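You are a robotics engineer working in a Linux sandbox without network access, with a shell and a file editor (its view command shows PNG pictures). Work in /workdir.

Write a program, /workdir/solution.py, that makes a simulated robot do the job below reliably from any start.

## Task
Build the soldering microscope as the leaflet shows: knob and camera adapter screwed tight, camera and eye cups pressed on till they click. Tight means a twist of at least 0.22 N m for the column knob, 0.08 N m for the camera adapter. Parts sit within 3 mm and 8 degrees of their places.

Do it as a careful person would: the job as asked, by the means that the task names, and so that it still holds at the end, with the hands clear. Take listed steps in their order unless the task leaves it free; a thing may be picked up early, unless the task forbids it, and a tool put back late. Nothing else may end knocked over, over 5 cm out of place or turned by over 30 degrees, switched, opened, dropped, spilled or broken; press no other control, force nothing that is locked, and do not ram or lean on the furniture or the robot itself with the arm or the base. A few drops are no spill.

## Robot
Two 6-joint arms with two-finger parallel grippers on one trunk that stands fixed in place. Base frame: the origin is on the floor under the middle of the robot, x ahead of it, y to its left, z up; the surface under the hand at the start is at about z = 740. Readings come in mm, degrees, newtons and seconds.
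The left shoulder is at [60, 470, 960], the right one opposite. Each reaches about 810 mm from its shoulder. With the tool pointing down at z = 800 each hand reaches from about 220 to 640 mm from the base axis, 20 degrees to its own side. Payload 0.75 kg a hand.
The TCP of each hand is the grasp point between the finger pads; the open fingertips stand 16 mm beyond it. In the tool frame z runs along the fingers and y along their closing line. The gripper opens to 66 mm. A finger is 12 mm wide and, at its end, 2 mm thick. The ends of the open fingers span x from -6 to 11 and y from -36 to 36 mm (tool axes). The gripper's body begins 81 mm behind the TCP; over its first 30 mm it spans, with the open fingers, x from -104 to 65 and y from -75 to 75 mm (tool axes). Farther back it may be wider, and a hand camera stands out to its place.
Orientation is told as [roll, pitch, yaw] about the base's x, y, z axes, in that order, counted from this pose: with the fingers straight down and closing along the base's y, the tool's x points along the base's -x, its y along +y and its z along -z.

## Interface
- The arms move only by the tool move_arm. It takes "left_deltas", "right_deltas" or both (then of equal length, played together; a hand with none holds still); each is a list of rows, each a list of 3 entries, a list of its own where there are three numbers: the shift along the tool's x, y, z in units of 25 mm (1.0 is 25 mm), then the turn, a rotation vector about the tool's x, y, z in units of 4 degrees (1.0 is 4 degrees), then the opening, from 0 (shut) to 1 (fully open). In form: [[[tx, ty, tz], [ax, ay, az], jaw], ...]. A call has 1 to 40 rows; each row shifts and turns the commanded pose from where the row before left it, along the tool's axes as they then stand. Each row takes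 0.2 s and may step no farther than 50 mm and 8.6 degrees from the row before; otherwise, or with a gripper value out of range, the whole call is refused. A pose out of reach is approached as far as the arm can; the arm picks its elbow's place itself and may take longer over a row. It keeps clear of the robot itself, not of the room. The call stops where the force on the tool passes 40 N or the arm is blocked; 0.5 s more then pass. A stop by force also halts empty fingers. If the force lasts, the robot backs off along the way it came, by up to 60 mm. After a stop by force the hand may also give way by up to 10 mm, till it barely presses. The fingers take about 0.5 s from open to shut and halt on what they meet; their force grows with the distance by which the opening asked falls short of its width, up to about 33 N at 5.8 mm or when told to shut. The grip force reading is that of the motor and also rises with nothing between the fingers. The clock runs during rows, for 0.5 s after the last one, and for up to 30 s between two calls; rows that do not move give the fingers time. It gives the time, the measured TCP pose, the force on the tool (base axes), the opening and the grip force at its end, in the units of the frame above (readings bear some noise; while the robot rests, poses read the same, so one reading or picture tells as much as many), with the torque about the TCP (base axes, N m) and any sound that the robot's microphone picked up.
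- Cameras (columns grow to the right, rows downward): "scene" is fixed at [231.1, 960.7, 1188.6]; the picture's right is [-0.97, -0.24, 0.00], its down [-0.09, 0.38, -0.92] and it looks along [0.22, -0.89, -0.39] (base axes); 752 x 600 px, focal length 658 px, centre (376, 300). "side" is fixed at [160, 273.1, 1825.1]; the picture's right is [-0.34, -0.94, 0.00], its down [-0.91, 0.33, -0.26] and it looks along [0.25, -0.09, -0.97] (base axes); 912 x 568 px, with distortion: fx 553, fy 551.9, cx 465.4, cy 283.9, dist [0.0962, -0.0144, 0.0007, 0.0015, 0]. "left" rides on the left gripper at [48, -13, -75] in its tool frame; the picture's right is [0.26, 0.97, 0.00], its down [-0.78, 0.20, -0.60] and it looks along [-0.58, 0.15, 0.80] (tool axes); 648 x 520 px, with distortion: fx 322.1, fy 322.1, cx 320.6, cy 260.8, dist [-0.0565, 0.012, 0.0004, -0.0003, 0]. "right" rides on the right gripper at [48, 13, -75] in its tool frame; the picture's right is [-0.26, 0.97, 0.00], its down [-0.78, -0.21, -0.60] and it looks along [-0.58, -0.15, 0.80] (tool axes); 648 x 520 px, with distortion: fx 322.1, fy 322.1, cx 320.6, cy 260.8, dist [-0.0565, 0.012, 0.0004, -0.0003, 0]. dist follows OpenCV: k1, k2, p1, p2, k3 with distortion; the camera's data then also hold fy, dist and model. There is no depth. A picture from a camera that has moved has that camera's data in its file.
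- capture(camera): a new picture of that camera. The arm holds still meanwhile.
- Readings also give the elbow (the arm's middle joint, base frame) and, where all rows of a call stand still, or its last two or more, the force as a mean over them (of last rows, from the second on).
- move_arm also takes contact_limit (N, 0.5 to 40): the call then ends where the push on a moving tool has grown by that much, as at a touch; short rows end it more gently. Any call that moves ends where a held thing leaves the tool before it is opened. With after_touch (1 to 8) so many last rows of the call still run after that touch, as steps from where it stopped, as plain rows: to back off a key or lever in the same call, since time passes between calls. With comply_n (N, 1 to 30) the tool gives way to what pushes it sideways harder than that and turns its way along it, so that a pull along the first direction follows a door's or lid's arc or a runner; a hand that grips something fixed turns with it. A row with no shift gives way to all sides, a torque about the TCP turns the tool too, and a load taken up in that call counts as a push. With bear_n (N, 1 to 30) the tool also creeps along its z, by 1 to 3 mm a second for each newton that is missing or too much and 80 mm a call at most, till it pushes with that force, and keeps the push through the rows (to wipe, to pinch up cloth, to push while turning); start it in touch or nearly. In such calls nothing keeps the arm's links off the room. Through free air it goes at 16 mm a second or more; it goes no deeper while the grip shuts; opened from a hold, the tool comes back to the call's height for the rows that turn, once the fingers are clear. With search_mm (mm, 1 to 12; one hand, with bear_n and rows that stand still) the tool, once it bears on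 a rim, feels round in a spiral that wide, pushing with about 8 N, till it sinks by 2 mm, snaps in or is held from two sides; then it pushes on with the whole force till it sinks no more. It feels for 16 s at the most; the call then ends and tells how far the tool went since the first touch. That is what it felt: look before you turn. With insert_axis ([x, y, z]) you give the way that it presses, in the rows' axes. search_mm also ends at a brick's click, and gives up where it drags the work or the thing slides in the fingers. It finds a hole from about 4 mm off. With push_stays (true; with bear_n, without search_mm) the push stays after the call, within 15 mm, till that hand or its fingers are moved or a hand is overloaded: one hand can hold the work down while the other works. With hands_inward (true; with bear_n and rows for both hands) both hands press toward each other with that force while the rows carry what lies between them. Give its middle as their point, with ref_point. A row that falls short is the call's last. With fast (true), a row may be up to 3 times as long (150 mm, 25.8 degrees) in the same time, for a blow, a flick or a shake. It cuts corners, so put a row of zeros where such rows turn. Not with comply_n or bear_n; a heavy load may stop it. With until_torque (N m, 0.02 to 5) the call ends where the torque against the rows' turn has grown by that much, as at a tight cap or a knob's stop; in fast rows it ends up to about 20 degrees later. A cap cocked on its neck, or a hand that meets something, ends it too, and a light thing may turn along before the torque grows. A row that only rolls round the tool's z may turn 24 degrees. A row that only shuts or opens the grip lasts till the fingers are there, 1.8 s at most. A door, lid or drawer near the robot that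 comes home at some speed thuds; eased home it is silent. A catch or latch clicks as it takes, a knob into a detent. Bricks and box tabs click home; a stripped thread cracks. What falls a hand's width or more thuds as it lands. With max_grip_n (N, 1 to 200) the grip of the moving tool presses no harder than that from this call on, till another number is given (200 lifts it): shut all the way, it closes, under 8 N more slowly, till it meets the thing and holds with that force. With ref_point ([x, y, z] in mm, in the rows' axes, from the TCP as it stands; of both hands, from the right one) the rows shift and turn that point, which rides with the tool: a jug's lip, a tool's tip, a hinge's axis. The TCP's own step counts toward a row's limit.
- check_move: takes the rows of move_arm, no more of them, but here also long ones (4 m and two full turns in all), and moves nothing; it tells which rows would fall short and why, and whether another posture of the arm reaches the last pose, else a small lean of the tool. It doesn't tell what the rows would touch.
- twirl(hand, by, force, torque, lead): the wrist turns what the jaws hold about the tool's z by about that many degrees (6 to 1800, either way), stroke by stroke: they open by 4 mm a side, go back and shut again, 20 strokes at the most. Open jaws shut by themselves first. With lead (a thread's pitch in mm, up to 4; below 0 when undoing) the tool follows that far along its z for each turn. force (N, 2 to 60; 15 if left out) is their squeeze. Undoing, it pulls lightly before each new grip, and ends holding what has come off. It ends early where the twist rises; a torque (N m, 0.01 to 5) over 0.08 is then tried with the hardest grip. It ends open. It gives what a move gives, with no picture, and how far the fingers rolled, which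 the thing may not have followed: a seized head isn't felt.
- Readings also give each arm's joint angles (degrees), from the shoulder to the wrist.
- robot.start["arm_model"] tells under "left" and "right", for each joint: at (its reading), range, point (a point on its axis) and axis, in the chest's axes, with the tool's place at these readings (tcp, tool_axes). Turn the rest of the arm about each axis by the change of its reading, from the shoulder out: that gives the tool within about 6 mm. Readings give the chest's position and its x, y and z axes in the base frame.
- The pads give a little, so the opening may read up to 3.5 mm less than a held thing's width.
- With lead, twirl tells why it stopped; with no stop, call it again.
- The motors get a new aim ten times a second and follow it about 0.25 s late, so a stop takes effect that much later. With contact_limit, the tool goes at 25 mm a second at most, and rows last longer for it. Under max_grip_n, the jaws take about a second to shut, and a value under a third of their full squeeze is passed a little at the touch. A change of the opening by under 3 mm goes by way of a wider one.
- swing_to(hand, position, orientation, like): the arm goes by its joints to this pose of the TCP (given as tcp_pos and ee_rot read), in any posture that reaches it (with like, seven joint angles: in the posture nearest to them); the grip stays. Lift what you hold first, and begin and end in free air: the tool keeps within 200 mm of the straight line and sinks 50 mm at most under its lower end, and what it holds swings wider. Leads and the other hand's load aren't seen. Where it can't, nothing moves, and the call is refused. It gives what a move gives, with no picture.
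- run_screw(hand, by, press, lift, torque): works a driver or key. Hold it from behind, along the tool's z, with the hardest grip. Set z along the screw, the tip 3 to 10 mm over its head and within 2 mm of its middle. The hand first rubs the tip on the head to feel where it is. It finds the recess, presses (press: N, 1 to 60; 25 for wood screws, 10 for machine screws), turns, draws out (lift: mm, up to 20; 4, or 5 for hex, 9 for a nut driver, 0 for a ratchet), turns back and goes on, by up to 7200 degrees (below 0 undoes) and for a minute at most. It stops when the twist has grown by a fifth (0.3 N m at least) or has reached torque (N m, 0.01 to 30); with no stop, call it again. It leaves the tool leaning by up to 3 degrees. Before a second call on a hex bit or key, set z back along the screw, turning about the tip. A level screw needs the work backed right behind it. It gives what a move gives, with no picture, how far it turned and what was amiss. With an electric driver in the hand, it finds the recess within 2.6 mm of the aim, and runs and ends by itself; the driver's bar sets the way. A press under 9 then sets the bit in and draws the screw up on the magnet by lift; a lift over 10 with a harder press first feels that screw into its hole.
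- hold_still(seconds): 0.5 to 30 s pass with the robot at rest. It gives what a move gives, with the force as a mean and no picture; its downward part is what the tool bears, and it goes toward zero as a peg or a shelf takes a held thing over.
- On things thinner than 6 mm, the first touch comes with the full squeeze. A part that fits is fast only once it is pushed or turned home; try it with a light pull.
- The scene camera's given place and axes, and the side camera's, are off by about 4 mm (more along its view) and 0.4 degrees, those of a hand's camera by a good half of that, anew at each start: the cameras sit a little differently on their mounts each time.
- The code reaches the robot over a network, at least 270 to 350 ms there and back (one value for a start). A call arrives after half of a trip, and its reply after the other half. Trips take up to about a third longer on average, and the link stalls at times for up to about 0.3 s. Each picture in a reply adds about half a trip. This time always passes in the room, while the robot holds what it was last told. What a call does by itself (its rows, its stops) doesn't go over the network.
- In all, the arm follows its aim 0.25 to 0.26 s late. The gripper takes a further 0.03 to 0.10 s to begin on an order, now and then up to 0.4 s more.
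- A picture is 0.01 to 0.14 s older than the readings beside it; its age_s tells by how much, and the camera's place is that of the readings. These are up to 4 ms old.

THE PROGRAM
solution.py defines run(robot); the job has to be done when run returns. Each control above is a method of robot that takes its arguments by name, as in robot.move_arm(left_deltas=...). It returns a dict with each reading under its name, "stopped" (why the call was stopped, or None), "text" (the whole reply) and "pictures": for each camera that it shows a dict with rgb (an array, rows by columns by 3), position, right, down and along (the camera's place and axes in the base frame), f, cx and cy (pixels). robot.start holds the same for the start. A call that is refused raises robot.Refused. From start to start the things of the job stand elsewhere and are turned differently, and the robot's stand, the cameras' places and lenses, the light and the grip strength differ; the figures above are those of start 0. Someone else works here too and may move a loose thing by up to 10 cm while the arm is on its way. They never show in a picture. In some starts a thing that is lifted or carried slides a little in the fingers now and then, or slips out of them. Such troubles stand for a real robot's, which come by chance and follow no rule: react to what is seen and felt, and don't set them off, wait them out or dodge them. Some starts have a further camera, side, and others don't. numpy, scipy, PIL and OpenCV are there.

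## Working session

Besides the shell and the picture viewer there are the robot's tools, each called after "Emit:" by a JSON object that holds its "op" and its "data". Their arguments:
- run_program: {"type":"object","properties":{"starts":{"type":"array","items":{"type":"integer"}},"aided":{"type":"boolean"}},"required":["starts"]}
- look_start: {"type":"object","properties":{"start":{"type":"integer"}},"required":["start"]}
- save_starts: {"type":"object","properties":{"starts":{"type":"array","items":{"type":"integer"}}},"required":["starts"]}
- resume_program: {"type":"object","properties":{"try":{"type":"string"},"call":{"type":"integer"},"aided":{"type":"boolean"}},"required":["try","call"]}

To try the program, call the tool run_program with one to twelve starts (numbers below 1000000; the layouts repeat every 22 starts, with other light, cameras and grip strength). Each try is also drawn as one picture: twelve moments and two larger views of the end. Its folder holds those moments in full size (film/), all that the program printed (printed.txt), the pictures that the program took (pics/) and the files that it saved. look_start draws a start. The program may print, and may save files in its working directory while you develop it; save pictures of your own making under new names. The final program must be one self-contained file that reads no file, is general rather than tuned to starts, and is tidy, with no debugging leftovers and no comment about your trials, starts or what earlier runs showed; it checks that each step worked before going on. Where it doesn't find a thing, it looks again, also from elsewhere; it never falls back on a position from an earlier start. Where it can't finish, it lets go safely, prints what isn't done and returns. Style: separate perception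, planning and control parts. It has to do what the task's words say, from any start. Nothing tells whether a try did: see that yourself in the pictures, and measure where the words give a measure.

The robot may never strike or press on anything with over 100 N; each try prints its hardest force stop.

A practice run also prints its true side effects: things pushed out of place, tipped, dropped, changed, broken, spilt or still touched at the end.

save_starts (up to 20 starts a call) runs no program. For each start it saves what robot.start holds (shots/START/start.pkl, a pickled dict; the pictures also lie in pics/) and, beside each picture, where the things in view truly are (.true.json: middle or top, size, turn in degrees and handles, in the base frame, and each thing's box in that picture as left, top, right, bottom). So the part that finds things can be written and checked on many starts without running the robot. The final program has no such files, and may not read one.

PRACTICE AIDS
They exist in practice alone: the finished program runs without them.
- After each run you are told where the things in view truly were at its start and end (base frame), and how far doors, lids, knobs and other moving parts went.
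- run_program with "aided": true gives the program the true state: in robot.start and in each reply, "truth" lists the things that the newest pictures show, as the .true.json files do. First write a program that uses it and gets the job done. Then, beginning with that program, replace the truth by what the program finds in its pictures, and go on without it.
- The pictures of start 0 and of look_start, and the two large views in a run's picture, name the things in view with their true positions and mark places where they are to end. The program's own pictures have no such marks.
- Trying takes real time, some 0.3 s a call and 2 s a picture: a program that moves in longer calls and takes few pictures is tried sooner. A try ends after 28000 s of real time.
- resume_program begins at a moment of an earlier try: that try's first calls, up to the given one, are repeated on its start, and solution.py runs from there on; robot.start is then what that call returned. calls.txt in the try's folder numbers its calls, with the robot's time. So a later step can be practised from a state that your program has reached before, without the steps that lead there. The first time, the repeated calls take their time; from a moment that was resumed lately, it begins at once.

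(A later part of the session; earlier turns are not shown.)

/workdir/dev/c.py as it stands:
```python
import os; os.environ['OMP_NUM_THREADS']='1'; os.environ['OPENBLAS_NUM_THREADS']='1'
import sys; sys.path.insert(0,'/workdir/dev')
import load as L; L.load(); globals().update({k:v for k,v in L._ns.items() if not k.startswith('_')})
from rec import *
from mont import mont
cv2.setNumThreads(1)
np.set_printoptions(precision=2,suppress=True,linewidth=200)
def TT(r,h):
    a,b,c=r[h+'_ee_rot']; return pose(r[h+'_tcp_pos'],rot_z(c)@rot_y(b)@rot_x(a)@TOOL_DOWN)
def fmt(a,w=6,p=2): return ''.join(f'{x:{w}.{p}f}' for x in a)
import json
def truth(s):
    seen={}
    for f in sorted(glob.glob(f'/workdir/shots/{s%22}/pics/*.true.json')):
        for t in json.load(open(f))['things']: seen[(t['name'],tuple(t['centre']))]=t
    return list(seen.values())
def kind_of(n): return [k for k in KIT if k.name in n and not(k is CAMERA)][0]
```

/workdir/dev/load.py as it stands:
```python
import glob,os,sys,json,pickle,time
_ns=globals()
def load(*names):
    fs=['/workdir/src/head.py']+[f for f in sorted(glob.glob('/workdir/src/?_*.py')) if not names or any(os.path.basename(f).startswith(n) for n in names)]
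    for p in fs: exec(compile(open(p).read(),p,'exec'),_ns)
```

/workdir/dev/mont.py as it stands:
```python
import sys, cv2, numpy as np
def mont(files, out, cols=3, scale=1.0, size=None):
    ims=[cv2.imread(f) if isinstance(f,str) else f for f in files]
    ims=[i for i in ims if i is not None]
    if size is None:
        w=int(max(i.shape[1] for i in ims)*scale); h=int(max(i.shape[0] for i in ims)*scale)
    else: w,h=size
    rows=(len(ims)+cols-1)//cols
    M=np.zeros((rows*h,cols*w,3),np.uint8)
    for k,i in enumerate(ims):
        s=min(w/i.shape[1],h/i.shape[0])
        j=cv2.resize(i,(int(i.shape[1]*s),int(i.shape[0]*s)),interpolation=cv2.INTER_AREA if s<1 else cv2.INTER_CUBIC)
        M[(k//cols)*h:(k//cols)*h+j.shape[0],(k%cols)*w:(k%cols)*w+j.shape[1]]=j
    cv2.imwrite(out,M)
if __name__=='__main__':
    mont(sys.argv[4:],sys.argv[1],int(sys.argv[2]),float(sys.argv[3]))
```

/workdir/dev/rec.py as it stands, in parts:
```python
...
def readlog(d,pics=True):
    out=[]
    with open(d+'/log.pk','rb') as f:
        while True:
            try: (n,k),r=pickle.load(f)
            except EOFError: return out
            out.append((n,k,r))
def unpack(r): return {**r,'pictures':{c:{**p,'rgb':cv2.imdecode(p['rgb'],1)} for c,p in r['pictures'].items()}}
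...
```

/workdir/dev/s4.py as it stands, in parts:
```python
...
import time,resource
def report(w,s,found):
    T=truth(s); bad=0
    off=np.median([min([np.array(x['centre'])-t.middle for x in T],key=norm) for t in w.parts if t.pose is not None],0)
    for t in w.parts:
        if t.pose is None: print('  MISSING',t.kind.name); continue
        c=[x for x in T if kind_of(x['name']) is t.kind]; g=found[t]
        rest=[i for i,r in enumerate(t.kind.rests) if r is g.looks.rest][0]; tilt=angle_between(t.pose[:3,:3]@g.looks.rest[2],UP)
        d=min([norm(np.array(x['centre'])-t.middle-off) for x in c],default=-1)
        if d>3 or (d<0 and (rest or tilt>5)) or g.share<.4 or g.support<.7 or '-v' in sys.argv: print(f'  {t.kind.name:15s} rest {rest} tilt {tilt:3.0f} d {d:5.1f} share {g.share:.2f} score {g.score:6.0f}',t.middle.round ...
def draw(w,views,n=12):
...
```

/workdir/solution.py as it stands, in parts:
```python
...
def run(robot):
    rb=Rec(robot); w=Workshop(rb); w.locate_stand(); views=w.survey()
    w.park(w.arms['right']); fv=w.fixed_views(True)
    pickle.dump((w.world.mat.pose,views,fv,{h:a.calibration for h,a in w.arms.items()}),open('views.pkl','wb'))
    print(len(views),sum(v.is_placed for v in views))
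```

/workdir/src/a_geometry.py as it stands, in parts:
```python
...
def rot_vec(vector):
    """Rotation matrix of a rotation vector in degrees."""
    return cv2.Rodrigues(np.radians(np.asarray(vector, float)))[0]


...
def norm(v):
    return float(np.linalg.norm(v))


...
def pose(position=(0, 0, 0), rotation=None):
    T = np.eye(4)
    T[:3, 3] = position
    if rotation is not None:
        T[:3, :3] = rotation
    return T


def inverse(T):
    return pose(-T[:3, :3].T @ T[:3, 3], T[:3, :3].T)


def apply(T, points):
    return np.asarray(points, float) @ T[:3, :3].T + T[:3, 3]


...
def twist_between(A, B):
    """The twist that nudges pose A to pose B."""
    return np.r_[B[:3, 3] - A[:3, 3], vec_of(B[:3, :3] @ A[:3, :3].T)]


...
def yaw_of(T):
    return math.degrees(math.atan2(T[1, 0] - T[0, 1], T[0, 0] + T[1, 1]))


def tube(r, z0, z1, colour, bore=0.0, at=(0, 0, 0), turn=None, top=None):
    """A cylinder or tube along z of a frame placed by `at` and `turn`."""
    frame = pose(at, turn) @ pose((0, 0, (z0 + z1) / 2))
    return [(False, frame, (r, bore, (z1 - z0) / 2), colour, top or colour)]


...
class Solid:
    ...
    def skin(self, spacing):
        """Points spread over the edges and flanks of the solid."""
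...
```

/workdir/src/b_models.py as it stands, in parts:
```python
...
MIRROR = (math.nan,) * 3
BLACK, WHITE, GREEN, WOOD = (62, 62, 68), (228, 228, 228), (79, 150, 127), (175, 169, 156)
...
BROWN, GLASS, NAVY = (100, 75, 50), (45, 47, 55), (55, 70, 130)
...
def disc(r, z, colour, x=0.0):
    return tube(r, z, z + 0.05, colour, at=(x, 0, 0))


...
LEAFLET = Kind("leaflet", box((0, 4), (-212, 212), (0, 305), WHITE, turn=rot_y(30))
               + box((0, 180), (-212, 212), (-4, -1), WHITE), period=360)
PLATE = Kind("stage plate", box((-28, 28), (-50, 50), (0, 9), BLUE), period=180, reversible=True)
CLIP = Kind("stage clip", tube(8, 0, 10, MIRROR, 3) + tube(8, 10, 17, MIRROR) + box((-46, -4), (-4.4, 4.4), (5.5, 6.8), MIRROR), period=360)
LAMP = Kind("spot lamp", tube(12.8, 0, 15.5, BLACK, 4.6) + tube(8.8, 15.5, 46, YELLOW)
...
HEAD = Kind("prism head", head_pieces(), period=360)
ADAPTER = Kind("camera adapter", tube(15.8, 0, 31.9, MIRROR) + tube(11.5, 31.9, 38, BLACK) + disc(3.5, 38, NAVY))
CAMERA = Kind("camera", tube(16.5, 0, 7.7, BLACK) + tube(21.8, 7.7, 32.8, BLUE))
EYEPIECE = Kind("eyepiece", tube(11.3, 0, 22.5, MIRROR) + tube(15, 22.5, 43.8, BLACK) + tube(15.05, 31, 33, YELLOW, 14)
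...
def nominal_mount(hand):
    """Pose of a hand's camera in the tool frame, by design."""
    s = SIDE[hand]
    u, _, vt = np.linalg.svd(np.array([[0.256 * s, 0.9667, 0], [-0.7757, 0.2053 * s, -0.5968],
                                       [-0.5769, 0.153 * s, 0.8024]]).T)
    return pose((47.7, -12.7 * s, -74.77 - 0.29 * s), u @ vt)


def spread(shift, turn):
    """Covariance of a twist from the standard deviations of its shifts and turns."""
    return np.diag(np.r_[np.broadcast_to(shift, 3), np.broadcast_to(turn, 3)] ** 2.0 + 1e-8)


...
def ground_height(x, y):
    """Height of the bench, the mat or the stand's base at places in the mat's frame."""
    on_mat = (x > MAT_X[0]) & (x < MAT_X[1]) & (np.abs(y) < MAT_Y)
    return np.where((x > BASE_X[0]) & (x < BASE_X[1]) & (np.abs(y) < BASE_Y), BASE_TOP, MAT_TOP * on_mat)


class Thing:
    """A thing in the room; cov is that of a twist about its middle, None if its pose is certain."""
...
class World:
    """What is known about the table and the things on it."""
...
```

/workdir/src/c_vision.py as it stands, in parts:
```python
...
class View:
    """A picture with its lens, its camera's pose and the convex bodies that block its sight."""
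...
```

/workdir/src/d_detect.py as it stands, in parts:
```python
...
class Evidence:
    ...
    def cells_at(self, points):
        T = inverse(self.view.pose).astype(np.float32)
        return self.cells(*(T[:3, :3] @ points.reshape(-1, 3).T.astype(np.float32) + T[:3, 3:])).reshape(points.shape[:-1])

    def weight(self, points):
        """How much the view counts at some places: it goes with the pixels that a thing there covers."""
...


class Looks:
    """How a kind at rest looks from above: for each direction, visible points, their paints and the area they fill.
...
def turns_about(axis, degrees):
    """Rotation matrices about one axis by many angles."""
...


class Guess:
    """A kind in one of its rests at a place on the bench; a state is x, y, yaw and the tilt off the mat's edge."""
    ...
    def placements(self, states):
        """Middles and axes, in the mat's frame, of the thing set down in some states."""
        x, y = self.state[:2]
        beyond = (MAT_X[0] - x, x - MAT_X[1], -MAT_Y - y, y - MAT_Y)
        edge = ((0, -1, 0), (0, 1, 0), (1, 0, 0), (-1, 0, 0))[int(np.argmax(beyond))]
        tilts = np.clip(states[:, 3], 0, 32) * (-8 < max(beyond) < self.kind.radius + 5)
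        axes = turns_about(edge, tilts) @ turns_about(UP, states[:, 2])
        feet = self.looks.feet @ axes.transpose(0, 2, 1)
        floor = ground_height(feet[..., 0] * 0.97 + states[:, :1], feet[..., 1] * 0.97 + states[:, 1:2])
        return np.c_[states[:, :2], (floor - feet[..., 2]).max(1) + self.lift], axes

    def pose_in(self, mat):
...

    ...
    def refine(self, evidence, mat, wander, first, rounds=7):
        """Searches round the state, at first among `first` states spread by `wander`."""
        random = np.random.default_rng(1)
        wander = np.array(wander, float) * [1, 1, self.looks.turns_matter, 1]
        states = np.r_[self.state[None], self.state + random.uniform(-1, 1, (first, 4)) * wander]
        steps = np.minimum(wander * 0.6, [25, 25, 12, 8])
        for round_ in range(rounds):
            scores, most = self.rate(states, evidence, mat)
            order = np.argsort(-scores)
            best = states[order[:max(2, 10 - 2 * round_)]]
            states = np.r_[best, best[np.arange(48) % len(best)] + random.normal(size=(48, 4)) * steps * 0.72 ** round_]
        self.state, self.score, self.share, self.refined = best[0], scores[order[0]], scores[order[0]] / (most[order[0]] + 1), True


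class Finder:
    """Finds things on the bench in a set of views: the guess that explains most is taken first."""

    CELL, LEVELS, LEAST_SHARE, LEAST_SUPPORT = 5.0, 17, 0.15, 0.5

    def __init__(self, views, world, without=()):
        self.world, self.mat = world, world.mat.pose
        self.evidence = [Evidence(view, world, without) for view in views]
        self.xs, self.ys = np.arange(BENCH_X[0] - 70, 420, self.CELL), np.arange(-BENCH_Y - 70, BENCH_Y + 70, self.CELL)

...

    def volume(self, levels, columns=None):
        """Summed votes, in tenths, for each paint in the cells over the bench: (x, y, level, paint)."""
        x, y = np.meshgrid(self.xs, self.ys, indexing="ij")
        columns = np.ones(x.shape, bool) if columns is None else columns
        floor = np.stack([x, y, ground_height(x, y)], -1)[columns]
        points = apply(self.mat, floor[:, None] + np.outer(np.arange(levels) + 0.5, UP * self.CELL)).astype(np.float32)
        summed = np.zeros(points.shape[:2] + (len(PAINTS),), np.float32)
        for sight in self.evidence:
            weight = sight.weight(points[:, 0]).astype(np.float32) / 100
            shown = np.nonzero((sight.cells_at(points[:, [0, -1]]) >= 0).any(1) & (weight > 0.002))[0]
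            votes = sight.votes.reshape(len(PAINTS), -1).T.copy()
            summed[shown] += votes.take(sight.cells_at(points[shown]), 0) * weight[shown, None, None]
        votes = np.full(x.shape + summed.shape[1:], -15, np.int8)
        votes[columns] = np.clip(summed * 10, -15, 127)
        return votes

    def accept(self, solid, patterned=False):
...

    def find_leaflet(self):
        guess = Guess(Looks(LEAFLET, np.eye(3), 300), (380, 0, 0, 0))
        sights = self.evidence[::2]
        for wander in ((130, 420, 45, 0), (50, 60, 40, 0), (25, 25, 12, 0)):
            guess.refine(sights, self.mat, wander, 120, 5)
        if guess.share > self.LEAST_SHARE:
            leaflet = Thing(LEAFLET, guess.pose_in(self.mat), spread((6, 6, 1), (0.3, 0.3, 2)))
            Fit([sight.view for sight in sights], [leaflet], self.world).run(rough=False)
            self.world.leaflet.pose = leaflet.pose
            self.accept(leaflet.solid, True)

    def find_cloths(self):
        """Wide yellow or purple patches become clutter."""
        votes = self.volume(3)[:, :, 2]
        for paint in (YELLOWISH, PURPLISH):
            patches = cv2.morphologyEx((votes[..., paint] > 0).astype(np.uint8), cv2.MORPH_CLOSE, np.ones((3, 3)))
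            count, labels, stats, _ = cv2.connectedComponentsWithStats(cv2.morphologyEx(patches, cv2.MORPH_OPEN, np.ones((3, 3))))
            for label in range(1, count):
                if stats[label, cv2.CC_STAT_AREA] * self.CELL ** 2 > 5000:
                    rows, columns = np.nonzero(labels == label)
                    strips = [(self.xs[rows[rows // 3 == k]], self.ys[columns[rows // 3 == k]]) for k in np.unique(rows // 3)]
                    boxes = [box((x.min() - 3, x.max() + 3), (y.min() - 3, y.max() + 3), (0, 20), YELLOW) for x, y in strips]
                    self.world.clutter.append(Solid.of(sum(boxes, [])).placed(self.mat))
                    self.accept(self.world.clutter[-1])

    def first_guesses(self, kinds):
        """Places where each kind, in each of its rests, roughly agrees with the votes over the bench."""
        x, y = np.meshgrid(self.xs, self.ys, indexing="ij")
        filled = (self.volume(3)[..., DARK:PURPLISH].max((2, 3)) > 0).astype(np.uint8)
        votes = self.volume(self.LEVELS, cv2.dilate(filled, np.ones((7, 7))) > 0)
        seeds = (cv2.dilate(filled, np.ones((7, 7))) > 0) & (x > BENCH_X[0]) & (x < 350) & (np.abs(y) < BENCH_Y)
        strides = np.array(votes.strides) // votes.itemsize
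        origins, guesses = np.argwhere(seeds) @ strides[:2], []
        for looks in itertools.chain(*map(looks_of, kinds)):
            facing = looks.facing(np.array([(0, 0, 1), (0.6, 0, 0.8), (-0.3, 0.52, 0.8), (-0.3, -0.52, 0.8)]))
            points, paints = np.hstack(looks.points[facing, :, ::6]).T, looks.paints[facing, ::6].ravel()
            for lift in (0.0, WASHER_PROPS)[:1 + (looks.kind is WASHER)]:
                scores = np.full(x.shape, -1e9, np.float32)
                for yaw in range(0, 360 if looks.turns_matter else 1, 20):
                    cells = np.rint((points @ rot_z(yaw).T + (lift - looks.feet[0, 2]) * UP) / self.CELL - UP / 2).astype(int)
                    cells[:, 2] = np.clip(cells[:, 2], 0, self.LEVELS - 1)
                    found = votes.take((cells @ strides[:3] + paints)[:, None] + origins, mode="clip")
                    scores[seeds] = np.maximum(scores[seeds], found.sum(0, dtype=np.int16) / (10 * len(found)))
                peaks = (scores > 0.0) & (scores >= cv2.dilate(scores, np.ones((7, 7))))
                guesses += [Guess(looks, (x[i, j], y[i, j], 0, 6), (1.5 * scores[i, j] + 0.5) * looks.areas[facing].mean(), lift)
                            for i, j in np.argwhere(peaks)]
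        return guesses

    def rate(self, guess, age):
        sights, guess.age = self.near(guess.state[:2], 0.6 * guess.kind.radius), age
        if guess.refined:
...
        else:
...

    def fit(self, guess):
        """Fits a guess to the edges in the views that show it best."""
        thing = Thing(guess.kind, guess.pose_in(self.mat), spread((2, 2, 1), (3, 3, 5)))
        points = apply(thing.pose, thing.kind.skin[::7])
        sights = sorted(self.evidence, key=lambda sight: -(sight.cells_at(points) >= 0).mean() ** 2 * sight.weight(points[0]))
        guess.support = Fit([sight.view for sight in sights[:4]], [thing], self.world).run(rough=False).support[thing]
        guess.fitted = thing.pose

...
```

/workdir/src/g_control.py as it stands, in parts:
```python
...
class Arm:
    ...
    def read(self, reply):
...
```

View /workdir/view/a.png

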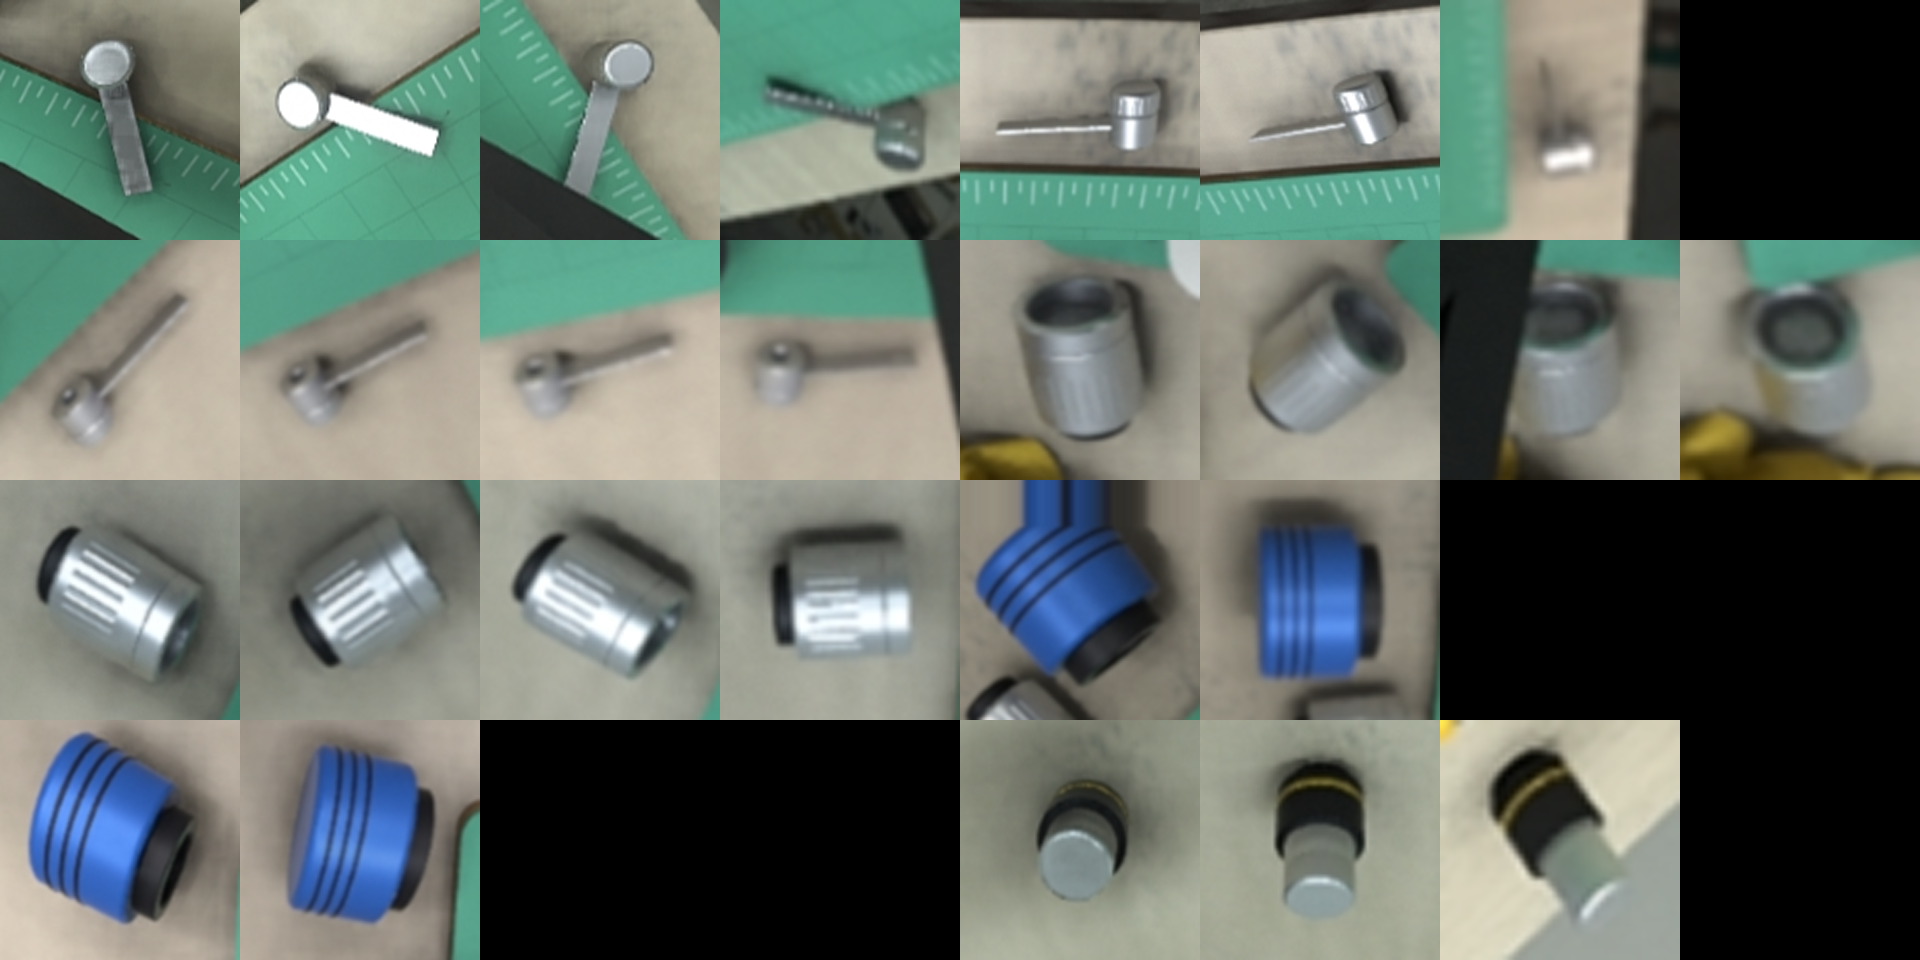

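```bash
cd /workdir; python - <<'E'
p='src/b_models.py'; s=open(p).read()
s=s.replace("tube(15.8, 0, 31.9, MIRROR) +","tube(15.8, 0, 8, MIRROR, 12.2) + tube(15.8, 8, 31.9, MIRROR) + disc(12.2, 7.9, GLASS)\n               +")
s=s.replace("tube(16.5, 0, 7.7, BLACK) +","tube(16.5, 0, 7.7, BLACK, 12.2) + disc(12.2, 7.6, BLACK) +")
s=s.replace("tube(8, 0, 10, MIRROR, 3) +","tube(7, 0, 10, MIRROR, 3) +")
open(p,'w').write(s)
E
cd dev; cat > s7.py <<'E'
from c import *
from s4 import draw
ims=[]
for s in (8,):
    M,views,fv,cal=pickle.load(open(f'../runs/012_start{s}/views.pkl','rb'))
    w=World(); w.mat.pose=w.stand.pose=M
    F=Finder(views,w)
    g=Guess(Looks(LEAFLET,np.eye(3),300),(380,0,0,0))
    for sights in (F.evidence[::2],F.evidence):
      for wander in ((130, 420, 45, 0), (50, 60, 40, 0), (25, 25, 12, 0)):
        g.refine(sights,M,wander,120,5); print(g.state,g.score,g.share)
    w.leaflet.pose=g.pose_in(M)
    ims+=draw(w,[fv[0],views[4],views[10],views[18]])
    for reach in (12,6):
        t=Thing(LEAFLET,w.leaflet.pose,spread((reach,reach,0.1),(.1,.1,reach/3))); w.leaflet.pose=None; f=Fit(views[::2],[t],w).run(rough=False); w.leaflet.pose=t.pose; print(apply(inverse(M),t.middle),yaw_of(t.pose),f.support)
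    ims+=draw(w,[fv[0],views[4],views[10],views[18]])
mont(ims,'../view/a.png',4,size=(480,390))
E
python s7.py
```

```text
[401.6  115.45 -11.76   0.  ] 95155.62236679466 0.41088544347330164
[396.11 118.85 -11.46   0.  ] 92298.99854871328 0.4096695186152145
[396.11 118.85 -11.46   0.  ] 93763.55030735976 0.41051319337694553
[396.11 118.85 -11.46   0.  ] 138172.45736232313 0.3673982250571806
[396.11 118.85 -11.46   0.  ] 140368.26408013498 0.36867552167270157
[373.62 130.4   -1.15   0.  ] 144570.28857900453 0.3910838908535493
[370.23 130.21 134.1 ] -4.092555808054689 {<load.Thing object at 0x7f771248dfd0>: np.float64(0.6607669616519174)}
[370.22 130.28 134.13] -4.139919545606445 {<load.Thing object at 0x7f771248db50>: np.float64(0.691515448749387)}
```

View /workdir/view/a.png

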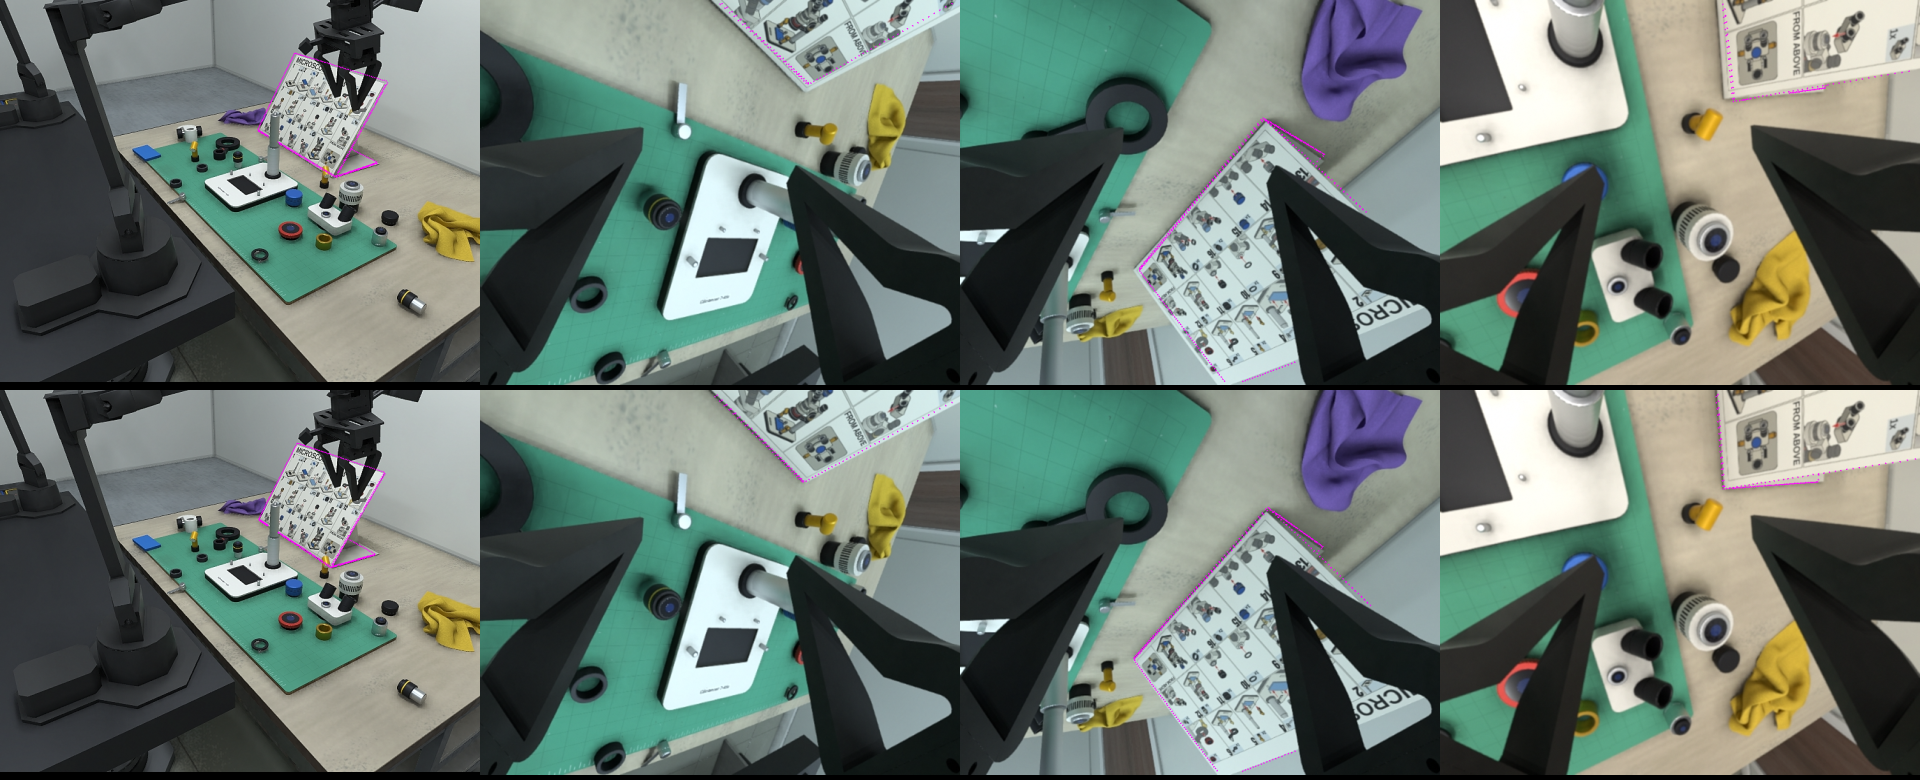

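```bash
cd /workdir; python - <<'E'
p='src/d_detect.py'; s=open(p).read()
a=s.index("    def find_leaflet(self):"); b=s.index("    def find_cloths")
s=s[:a]+'''    def find_leaflet(self):
        guess, fits = Guess(Looks(LEAFLET, np.eye(3), 300), (380, 0, 0, 0)), []
        for wander in ((130, 420, 45, 0), (40, 40, 30, 0)):
            guess.refine(self.evidence, self.mat, wander, 120, 5)
        if guess.share > self.LEAST_SHARE:
            for change in ((0, 0, 0, 0), (-15, 0, 8, 0), (-15, 0, -8, 0)):
                leaflet = Thing(LEAFLET, Guess(guess.looks, guess.state + change).pose_in(self.mat), spread((12, 12, 0), (0, 0, 4)))
                fit = Fit(self.best_views(leaflet, 8), [leaflet], self.world).run(rough=False)
                fits.append((fit.support[leaflet], len(fits), leaflet.pose))
            self.world.leaflet.pose = max(fits)[2]
            self.accept(self.world.leaflet.solid, True)

'''+s[b:]
a=s.index("        points = apply(thing.pose, thing.kind.skin[::7])"); b=s.index("        guess.fitted = thing.pose")
s=s[:a]+"        guess.support = Fit(self.best_views(thing, 4), [thing], self.world).run(rough=False).support[thing]\n"+s[b:]
s=s.replace('''    def volume(self, levels''','''    def best_views(self, thing, count):
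        points = apply(thing.pose, thing.kind.skin[::7])
        sights = sorted(self.evidence, key=lambda sight: -(sight.cells_at(points) >= 0).mean() ** 2 * sight.weight(thing.middle))
        return [sight.view for sight in sights[:count]]

    def volume(self, levels''')
open(p,'w').write(s)
p='dev/s4.py'; s=open(p).read()
s=s.replace("    report(w,s,found)\n","    report(w,s,found); pickle.dump(([t.pose for t in [w.mat,w.stand,w.leaflet]+w.parts],w.clutter,cal),open(f'world{s}.pkl','wb'))\n").replace("g.share<.4 or g.support<.7","g.support<.62")
open(p,'w').write(s)
E
cd dev;  (python s4.py 1 3 8 11 > /tmp/o1 &  python s4.py 16 20 21 12 > /tmp/o2; wait); cat /tmp/o1 /tmp/o2 | cut -c1-190
```

```text
1 time 3.0 6.1 28.1 leaflet [257. 117.   4.] 16 cloths 2 MB 202
  eye cup         rest 0 tilt  22 d  -1.0 share 0.68 score   3467 [331. -60. 753.] sup 0.93
3 time 3.2 6.1 33.0 leaflet [275.  97.   4.] 13 cloths 2 MB 285
  stage clip      rest 0 tilt   1 d   4.3 share 0.58 score   1750 [367.  93. 745.] sup 0.69
  stage clip      rest 2 tilt   3 d 528.2 share 0.27 score     32 [895. 279. 744.] sup 0.55
  column knob     rest 0 tilt   8 d   3.6 share 0.74 score   6263 [ 370. -252.  752.] sup 0.65
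  eye cup         rest 0 tilt  27 d  -1.0 share 0.50 score   2928 [382. -70. 754.] sup 0.89
8 time 2.8 5.9 20.0 leaflet [280. 137.   4.] -4 cloths 2 MB 289
  eyepiece        rest 1 tilt  11 d   1.5 share 0.57 score   2069 [ 486. -739.  753.] sup 0.58
11 time 2.9 6.2 27.7 leaflet [267. 132.   4.] 4 cloths 2 MB 291
16 time 2.9 5.9 34.6 leaflet [285. 133.   4.] -14 cloths 2 MB 203
  camera          rest 2 tilt   1 d  -1.0 share 0.78 score   3832 [ 472. -401.  762.] sup 0.71
20 time 3.2 6.3 46.2 leaflet [294.  79.   4.] 0 cloths 2 MB 289
  MISSING focus arm
  camera          rest 2 tilt   2 d  -1.0 share 0.73 score   4767 [ 344. -396.  761.] sup 0.73
21 time 2.7 6.0 20.3 leaflet [267.  88.   4.] 1 cloths 2 MB 291
  eye cup         rest 0 tilt  26 d  -1.0 share 0.90 score   3089 [ 407. -520.  754.] sup 0.92
12 time 2.8 6.2 18.9 leaflet [278. 112.   4.] -3 cloths 2 MB 293
  camera adapter  rest 1 tilt   0 d   4.1 share 0.91 score   3849 [ 446. -451.  752.] sup 0.72
```

```bash
cd /workdir; python - <<'E'
p='src/d_detect.py'; s=open(p).read()
s=s.replace("""                scores = np.full(x.shape, -1e9, np.float32)
                for yaw in range(0, 360 if looks.turns_matter else 1, 20):""","""                scores, yaws, by_yaw = np.full(x.shape, -1e9, np.float32), np.zeros(x.shape), []
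                for yaw in range(0, 360 if looks.turns_matter else 1, 15):""")
s=s.replace("""                    scores[seeds] = np.maximum(scores[seeds], found.sum(0, dtype=np.int16) / (10 * len(found)))
""","""                    by_yaw.append(found.sum(0, dtype=np.int16) / (10 * len(found)))
                scores[seeds], yaws[seeds] = np.max(by_yaw, 0), 15 * np.argmax(by_yaw, 0)
""")
s=s.replace("Guess(looks, (x[i, j], y[i, j], 0, 6), (1.5 * scores[i, j] + 0.5) * looks.areas[facing].mean(), lift)","Guess(looks, (x[i, j], y[i, j], yaws[i, j], 0), (1.5 * scores[i, j] + 0.5) * looks.areas[facing].mean(), lift)")
s=s.replace("""        if guess.refined:
            guess.refine(sights, self.mat, (0, 0, 0, 0), 0, 1)
        else:
            guess.refine(sights, self.mat, (8, 8, 180, 16), 160 if guess.looks.turns_matter else 40)
""","""        if guess.refined:
            guess.refine(sights, self.mat, (0, 0, 0, 0), 0, 1)
        else:
            guess.refine(sights, self.mat, (7, 7, 15, 25), 70)
""")
s=s.replace("""        steps = np.minimum(wander * 0.6, [25, 25, 12, 8])
""","""        states[1::3, 2] += 180 * (wander[2] > 0 and self.kind is not LEAFLET)
        steps = np.minimum(wander * 0.6, [25, 25, 12, 7])
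""")
s=s.replace("""        thing = Thing(guess.kind, guess.pose_in(self.mat), spread((2, 2, 1), (3, 3, 5)))
""","""        thing = Thing(guess.kind, guess.pose_in(self.mat), spread((2, 2, 0.7), (3, 3, 5)))
        if is_level(thing, self.mat):
            thing.cov = spread((2, 2, 0.4), (0.5, 0.5, 5))
""")
s=s.replace('''class Finder:
''','''def is_level(thing, mat):
    """Whether a thing stands upright or upside down, all of it on one level."""
    x, y, _ = apply(inverse(mat) @ thing.pose, thing.kind.skin).T
    return abs(thing.pose[2, 2]) > 0.999 and np.ptp(ground_height(x, y)) == 0


class Finder:
''')
s=s.replace("""        tilts = np.clip(states[:, 3], 0, 32) * (-8 < max(beyond) < self.kind.radius + 5)
        axes = turns_about(edge, tilts) @ turns_about(UP, states[:, 2])
""","""        upright = turns_about(UP, states[:, 2])
        feet = self.looks.feet @ upright.transpose(0, 2, 1)
        astride = np.ptp(ground_height(feet[..., 0] * 1.1 + states[:, :1], feet[..., 1] * 1.1 + states[:, 1:2]), axis=1) > 0
        axes = turns_about(edge, np.clip(states[:, 3], 0, 32) * astride * (max(beyond) > -0.4 * self.kind.radius)) @ upright
""")
open(p,'w').write(s)
E
cd dev;  (python s4.py 1 3 8 11 > /tmp/o1 &  python s4.py 16 20 21 12 > /tmp/o2; wait); cat /tmp/o1 /tmp/o2 | cut -c1-190
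```

```text
1 time 3.2 6.4 28.5 leaflet [257. 117.   4.] 16 cloths 2 MB 201
  eye cup         rest 0 tilt  22 d  -1.0 share 0.68 score   3504 [331. -60. 753.] sup 0.93
3 time 3.0 6.3 35.1 leaflet [275.  97.   4.] 13 cloths 2 MB 287
  eye cup         rest 0 tilt  27 d  -1.0 share 0.50 score   2928 [382. -70. 754.] sup 0.88
8 time 3.1 7.1 26.0 leaflet [280. 137.   4.] -4 cloths 2 MB 292
  eyepiece        rest 1 tilt  10 d   1.2 share 0.56 score   2093 [ 486. -739.  754.] sup 0.55
11 time 3.4 8.0 32.7 leaflet [267. 132.   4.] 4 cloths 2 MB 294
  camera adapter  rest 1 tilt   5 d   4.2 share 0.65 score   2776 [ 634. -497.  756.] sup 0.58
16 time 3.2 5.9 36.1 leaflet [285. 133.   4.] -14 cloths 2 MB 202
  camera          rest 2 tilt   1 d  -1.0 share 0.76 score   3735 [ 472. -401.  762.] sup 0.70
20 time 3.9 7.8 33.7 leaflet [294.  79.   4.] 0 cloths 2 MB 287
  camera          rest 2 tilt   2 d  -1.0 share 0.75 score   4900 [ 344. -396.  761.] sup 0.74
21 time 3.4 6.7 26.9 leaflet [267.  88.   4.] 1 cloths 2 MB 294
  eye cup         rest 0 tilt  26 d  -1.0 share 0.90 score   3144 [ 407. -520.  754.] sup 0.92
12 time 3.3 7.1 22.3 leaflet [278. 112.   4.] -3 cloths 2 MB 294
  camera adapter  rest 1 tilt   0 d   3.8 share 0.90 score   3777 [ 446. -451.  753.] sup 0.70
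```

```bash
cd /workdir/dev; cat > q1.py <<'E'
from c import *
L_=readlog('/workdir/runs/011_start13'); h='right'
from scipy.spatial.transform import Rotation as Ro
C=TT(L_[0][2],h); rows=[]
for n,k,r in L_[1:]:
    if n=='move_arm' and 'right_deltas' in k:
        for t,a,j in k['right_deltas']: C=C@pose(np.array(t)*25,rot_vec(np.array(a)*4))
    if n=='capture':
        T=View(unpack(r)['pictures'][h]).pose@inverse(nominal_mount(h)); rows.append((C,T))
E_=lambda T:Ro.from_matrix(T[:3,:3]@TOOL_DOWN).as_euler('xyz',degrees=True)
prev=None
for i,(C,T) in enumerate(rows):
    if prev is not None:
        d=twist_between(prev,T)
        if norm(d[3:])>.12: print(i,'cmd',fmt(E_(C),7),'| dE',fmt(E_(T)-E_(prev)),'| base',fmt(d[3:]),'| tool',fmt(T[:3,:3].T@d[3:]),'| dp',fmt(d[:3],5,1))
    prev=T
E
python q1.py
```

```text
(no output)
```

```bash
cd /workdir/dev; ls ../runs/011_start13 ../runs/011_start13/pics | head -20; python - <<'E'
from c import *
L_=readlog('/workdir/runs/011_start13'); print(len(L_)); print(L_[1][2]['text'][:600]); print(L_[-1][2].keys())
E
head -c 500 ../runs/011_start13/pics/010*.json
```

```text
../runs/011_start13:
calls.txt
film
film.png
log.pk
out.txt
pics
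printed.txt
solution.py

../runs/011_start13/pics:
000_left.json
000_left.png
000_right.json
000_right.png
000_scene.json
000_scene.png
000_side.json
000_side.png
004_right.json
79
t: 6.9
left_tcp_pos: [382.1, 603.3, 1136.6]
left_ee_rot: [-1.6, -10.9, 22.3]
left_wrist_force: [4.6, 0.8, 2.6]
left_mean force: [4.75, 1.82, 2.72]
left_wrist_torque: [-0.02, -0.08, 0.01]
left_opening: 66.0
left_gripper_force: 0.1
left_joint angles: [-23.5, -7.7, 0.0, 84.7, 1.8, 92.1, -1.1]
left_elbow: [79.5, 477.5, 1264.9]
right_tcp_pos: [308.3, -173.4, 1089.4]
right_ee_rot: [-1.0, 0.8, 0.2]
right_wrist_force: [-1.2, -1.4, -0.7]
right_mean force: [-1.55, -1.35, -0.98]
right_wrist_torque: [0.01, -0.06, -0.02]
right_opening: 66.1
right_gripper_force: 0.0
right_joint angles: [50.1, 6.6, 0.0, 76.0
dict_keys(['stopped', 'text', 't', 'left_tcp_pos', 'left_ee_rot', 'left_wrist_force', 'left_wrist_torque', 'left_opening', 'left_gripper_force', 'left_joint angles', 'left_elbow', 'right_tcp_pos', 'right_ee_rot', 'right_wrist_force', 'right_wrist_torque', 'right_opening', 'right_gripper_force', 'right_joint angles', 'right_elbow', "right joints allow a turn about the tool's z of", 'chest position', 'chest axes', 'pictures'])head: cannot open '../runs/011_start13/pics/010*.json' for reading: No such file or directory
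```

```bash
cd /workdir/dev; cat > q1.py <<'E'
from c import *
L_=readlog('/workdir/runs/011_start13'); h='right'
from scipy.spatial.transform import Rotation as Ro
C=TT(L_[0][2],h); cmds=[]
for n,k,r in L_[1:]:
    if n=='move_arm' and 'right_deltas' in k:
        for t,a,j in k['right_deltas']: C=C@pose(np.array(t)*25,rot_vec(np.array(a)*4))
        cmds.append((C,TT(r,h)))
E_=lambda T:Ro.from_matrix(T[:3,:3]@TOOL_DOWN).as_euler('xyz',degrees=True)
prev=None
for i,(C,T) in enumerate(cmds):
    if prev is not None:
        d=twist_between(prev,T)
        if norm(d[3:])>.22: print(i,'cmd',fmt(E_(C),7),'| E',fmt(E_(T),6,1),'| dE',fmt(E_(T)-E_(prev),5,1),'| base',fmt(d[3:],5,1),'| tool',fmt(T[:3,:3].T@d[3:],5,1),'| dp',fmt(d[:3],5,1))
    prev=T
E
python q1.py
```

```text
4 cmd    0.51 -39.11  47.23 | E    0.9 -39.4  47.2 | dE   0.3  0.0 -0.3 | base   0.2  0.2 -0.1 | tool  -0.1 -0.0  0.2 | dp  -0.4  0.2 -0.4
10 cmd    0.99 -39.10  46.46 | E    1.3 -39.2  46.9 | dE   0.3  0.1 -0.2 | base   0.1  0.2 -0.0 | tool  -0.2  0.1  0.2 | dp  -0.5  0.2 -0.1
14 cmd    1.32 -39.09  45.94 | E    1.7 -38.9  45.8 | dE   0.4  0.2 -1.0 | base   0.1  0.4 -0.7 | tool   0.2  0.2  0.8 | dp   0.1 -0.9 -0.6
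20 cmd    1.81 -39.08  45.17 | E    2.5 -39.0  44.9 | dE   0.8 -0.1 -0.9 | base   0.5  0.4 -0.4 | tool  -0.2 -0.1  0.7 | dp  -0.2  1.0  0.4
24 cmd    2.13 -39.06  44.66 | E    2.4 -38.8  44.8 | dE  -0.1  0.2 -0.1 | base  -0.2  0.1 -0.2 | tool   0.2  0.2  0.1 | dp   0.3 -1.0 -0.5
27 cmd    2.37 -39.05  44.27 | E    2.3 -39.2  44.6 | dE  -0.1 -0.4 -0.2 | base   0.2 -0.3 -0.3 | tool   0.2 -0.4  0.1 | dp   1.2  0.4  0.7
28 cmd    2.45 -39.05  44.14 | E    2.7 -39.0  44.1 | dE   0.4  0.2 -0.5 | base   0.1  0.4 -0.2 | tool  -0.1  0.2  0.4 | dp  -0.8 -0.1 -0.6
29 cmd    2.50 -38.96  44.15 | E    2.8 -38.8  44.1 | dE   0.1  0.2  0.0 | base  -0.1  0.2  0.1 | tool  -0.1  0.2  0.0 | dp  -0.4 -0.1 -0.4
32 cmd    2.62 -38.69  44.16 | E    2.7 -38.6  44.2 | dE  -0.1  0.2  0.2 | base  -0.2  0.1  0.1 | tool  -0.0  0.2 -0.1 | dp  -0.2 -0.4 -0.5
35 cmd    2.74 -38.42  44.18 | E    3.4 -38.2  43.9 | dE   0.7  0.4 -0.3 | base   0.1  0.7  0.1 | tool  -0.5  0.4  0.3 | dp  -1.9  0.0 -0.9
39 cmd    2.90 -38.06  44.20 | E    3.4 -38.0  43.9 | dE   0.0  0.2  0.1 | base  -0.1  0.1  0.1 | tool  -0.1  0.2 -0.1 | dp  -0.6 -0.2 -0.5
41 cmd    2.98 -37.88  44.21 | E    3.3 -37.6  44.1 | dE  -0.1  0.4  0.2 | base  -0.3  0.2  0.1 | tool  -0.0  0.4 -0.1 | dp  -0.7 -0.6 -0.9
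44 cmd    3.11 -37.61  44.23 | E    3.2 -37.2  44.3 | dE  -0.1  0.4  0.2 | base  -0.3  0.2  0.1 | tool  -0.0  0.4 -0.1 | dp  -0.8 -0.8 -0.8
49 cmd    3.31 -37.17  44.26 | E    3.5 -36.7  44.2 | dE   0.3  0.6 -0.1 | base  -0.2  0.6  0.1 | tool  -0.2  0.6  0.1 | dp  -2.2 -0.5 -1.2
56 cmd    4.08 -36.99  43.61 | E    4.5 -36.9  43.5 | dE   0.8 -0.1 -0.5 | base   0.5  0.4 -0.0 | tool  -0.5 -0.1  0.4 | dp  -1.0  1.5  0.2
59 cmd    4.58 -37.05  43.10 | E    4.5 -36.7  43.3 | dE   0.0  0.2 -0.2 | base  -0.1  0.1 -0.2 | tool   0.1  0.2  0.2 | dp  -0.1 -0.6 -0.5
61 cmd    4.91 -37.09  42.77 | E    4.9 -36.6  42.8 | dE   0.4 -0.0 -0.5 | base   0.2  0.2 -0.3 | tool  -0.1 -0.0  0.4 | dp  -0.4  0.3  0.0
65 cmd    5.56 -37.16  42.09 | E    5.8 -37.1  41.8 | dE   0.8 -0.5 -0.9 | base   0.8  0.1 -0.4 | tool  -0.3 -0.6  0.7 | dp   0.4  1.6  1.4
68 cmd    6.06 -37.21  41.58 | E    6.5 -37.1  41.4 | dE   0.7  0.0 -0.4 | base   0.4  0.4  0.0 | tool  -0.5 -0.0  0.3 | dp  -0.9  1.2  0.1
72 cmd    6.72 -37.28  40.90 | E    6.6 -37.3  41.0 | dE   0.1 -0.2 -0.4 | base   0.2 -0.1 -0.3 | tool   0.1 -0.2  0.3 | dp   0.7  0.2  0.6
74 cmd    7.05 -37.31  40.56 | E    7.4 -37.2  40.5 | dE   0.8  0.0 -0.5 | base   0.5  0.4 -0.0 | tool  -0.5 -0.0  0.4 | dp  -1.2  1.0 -0.1
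```

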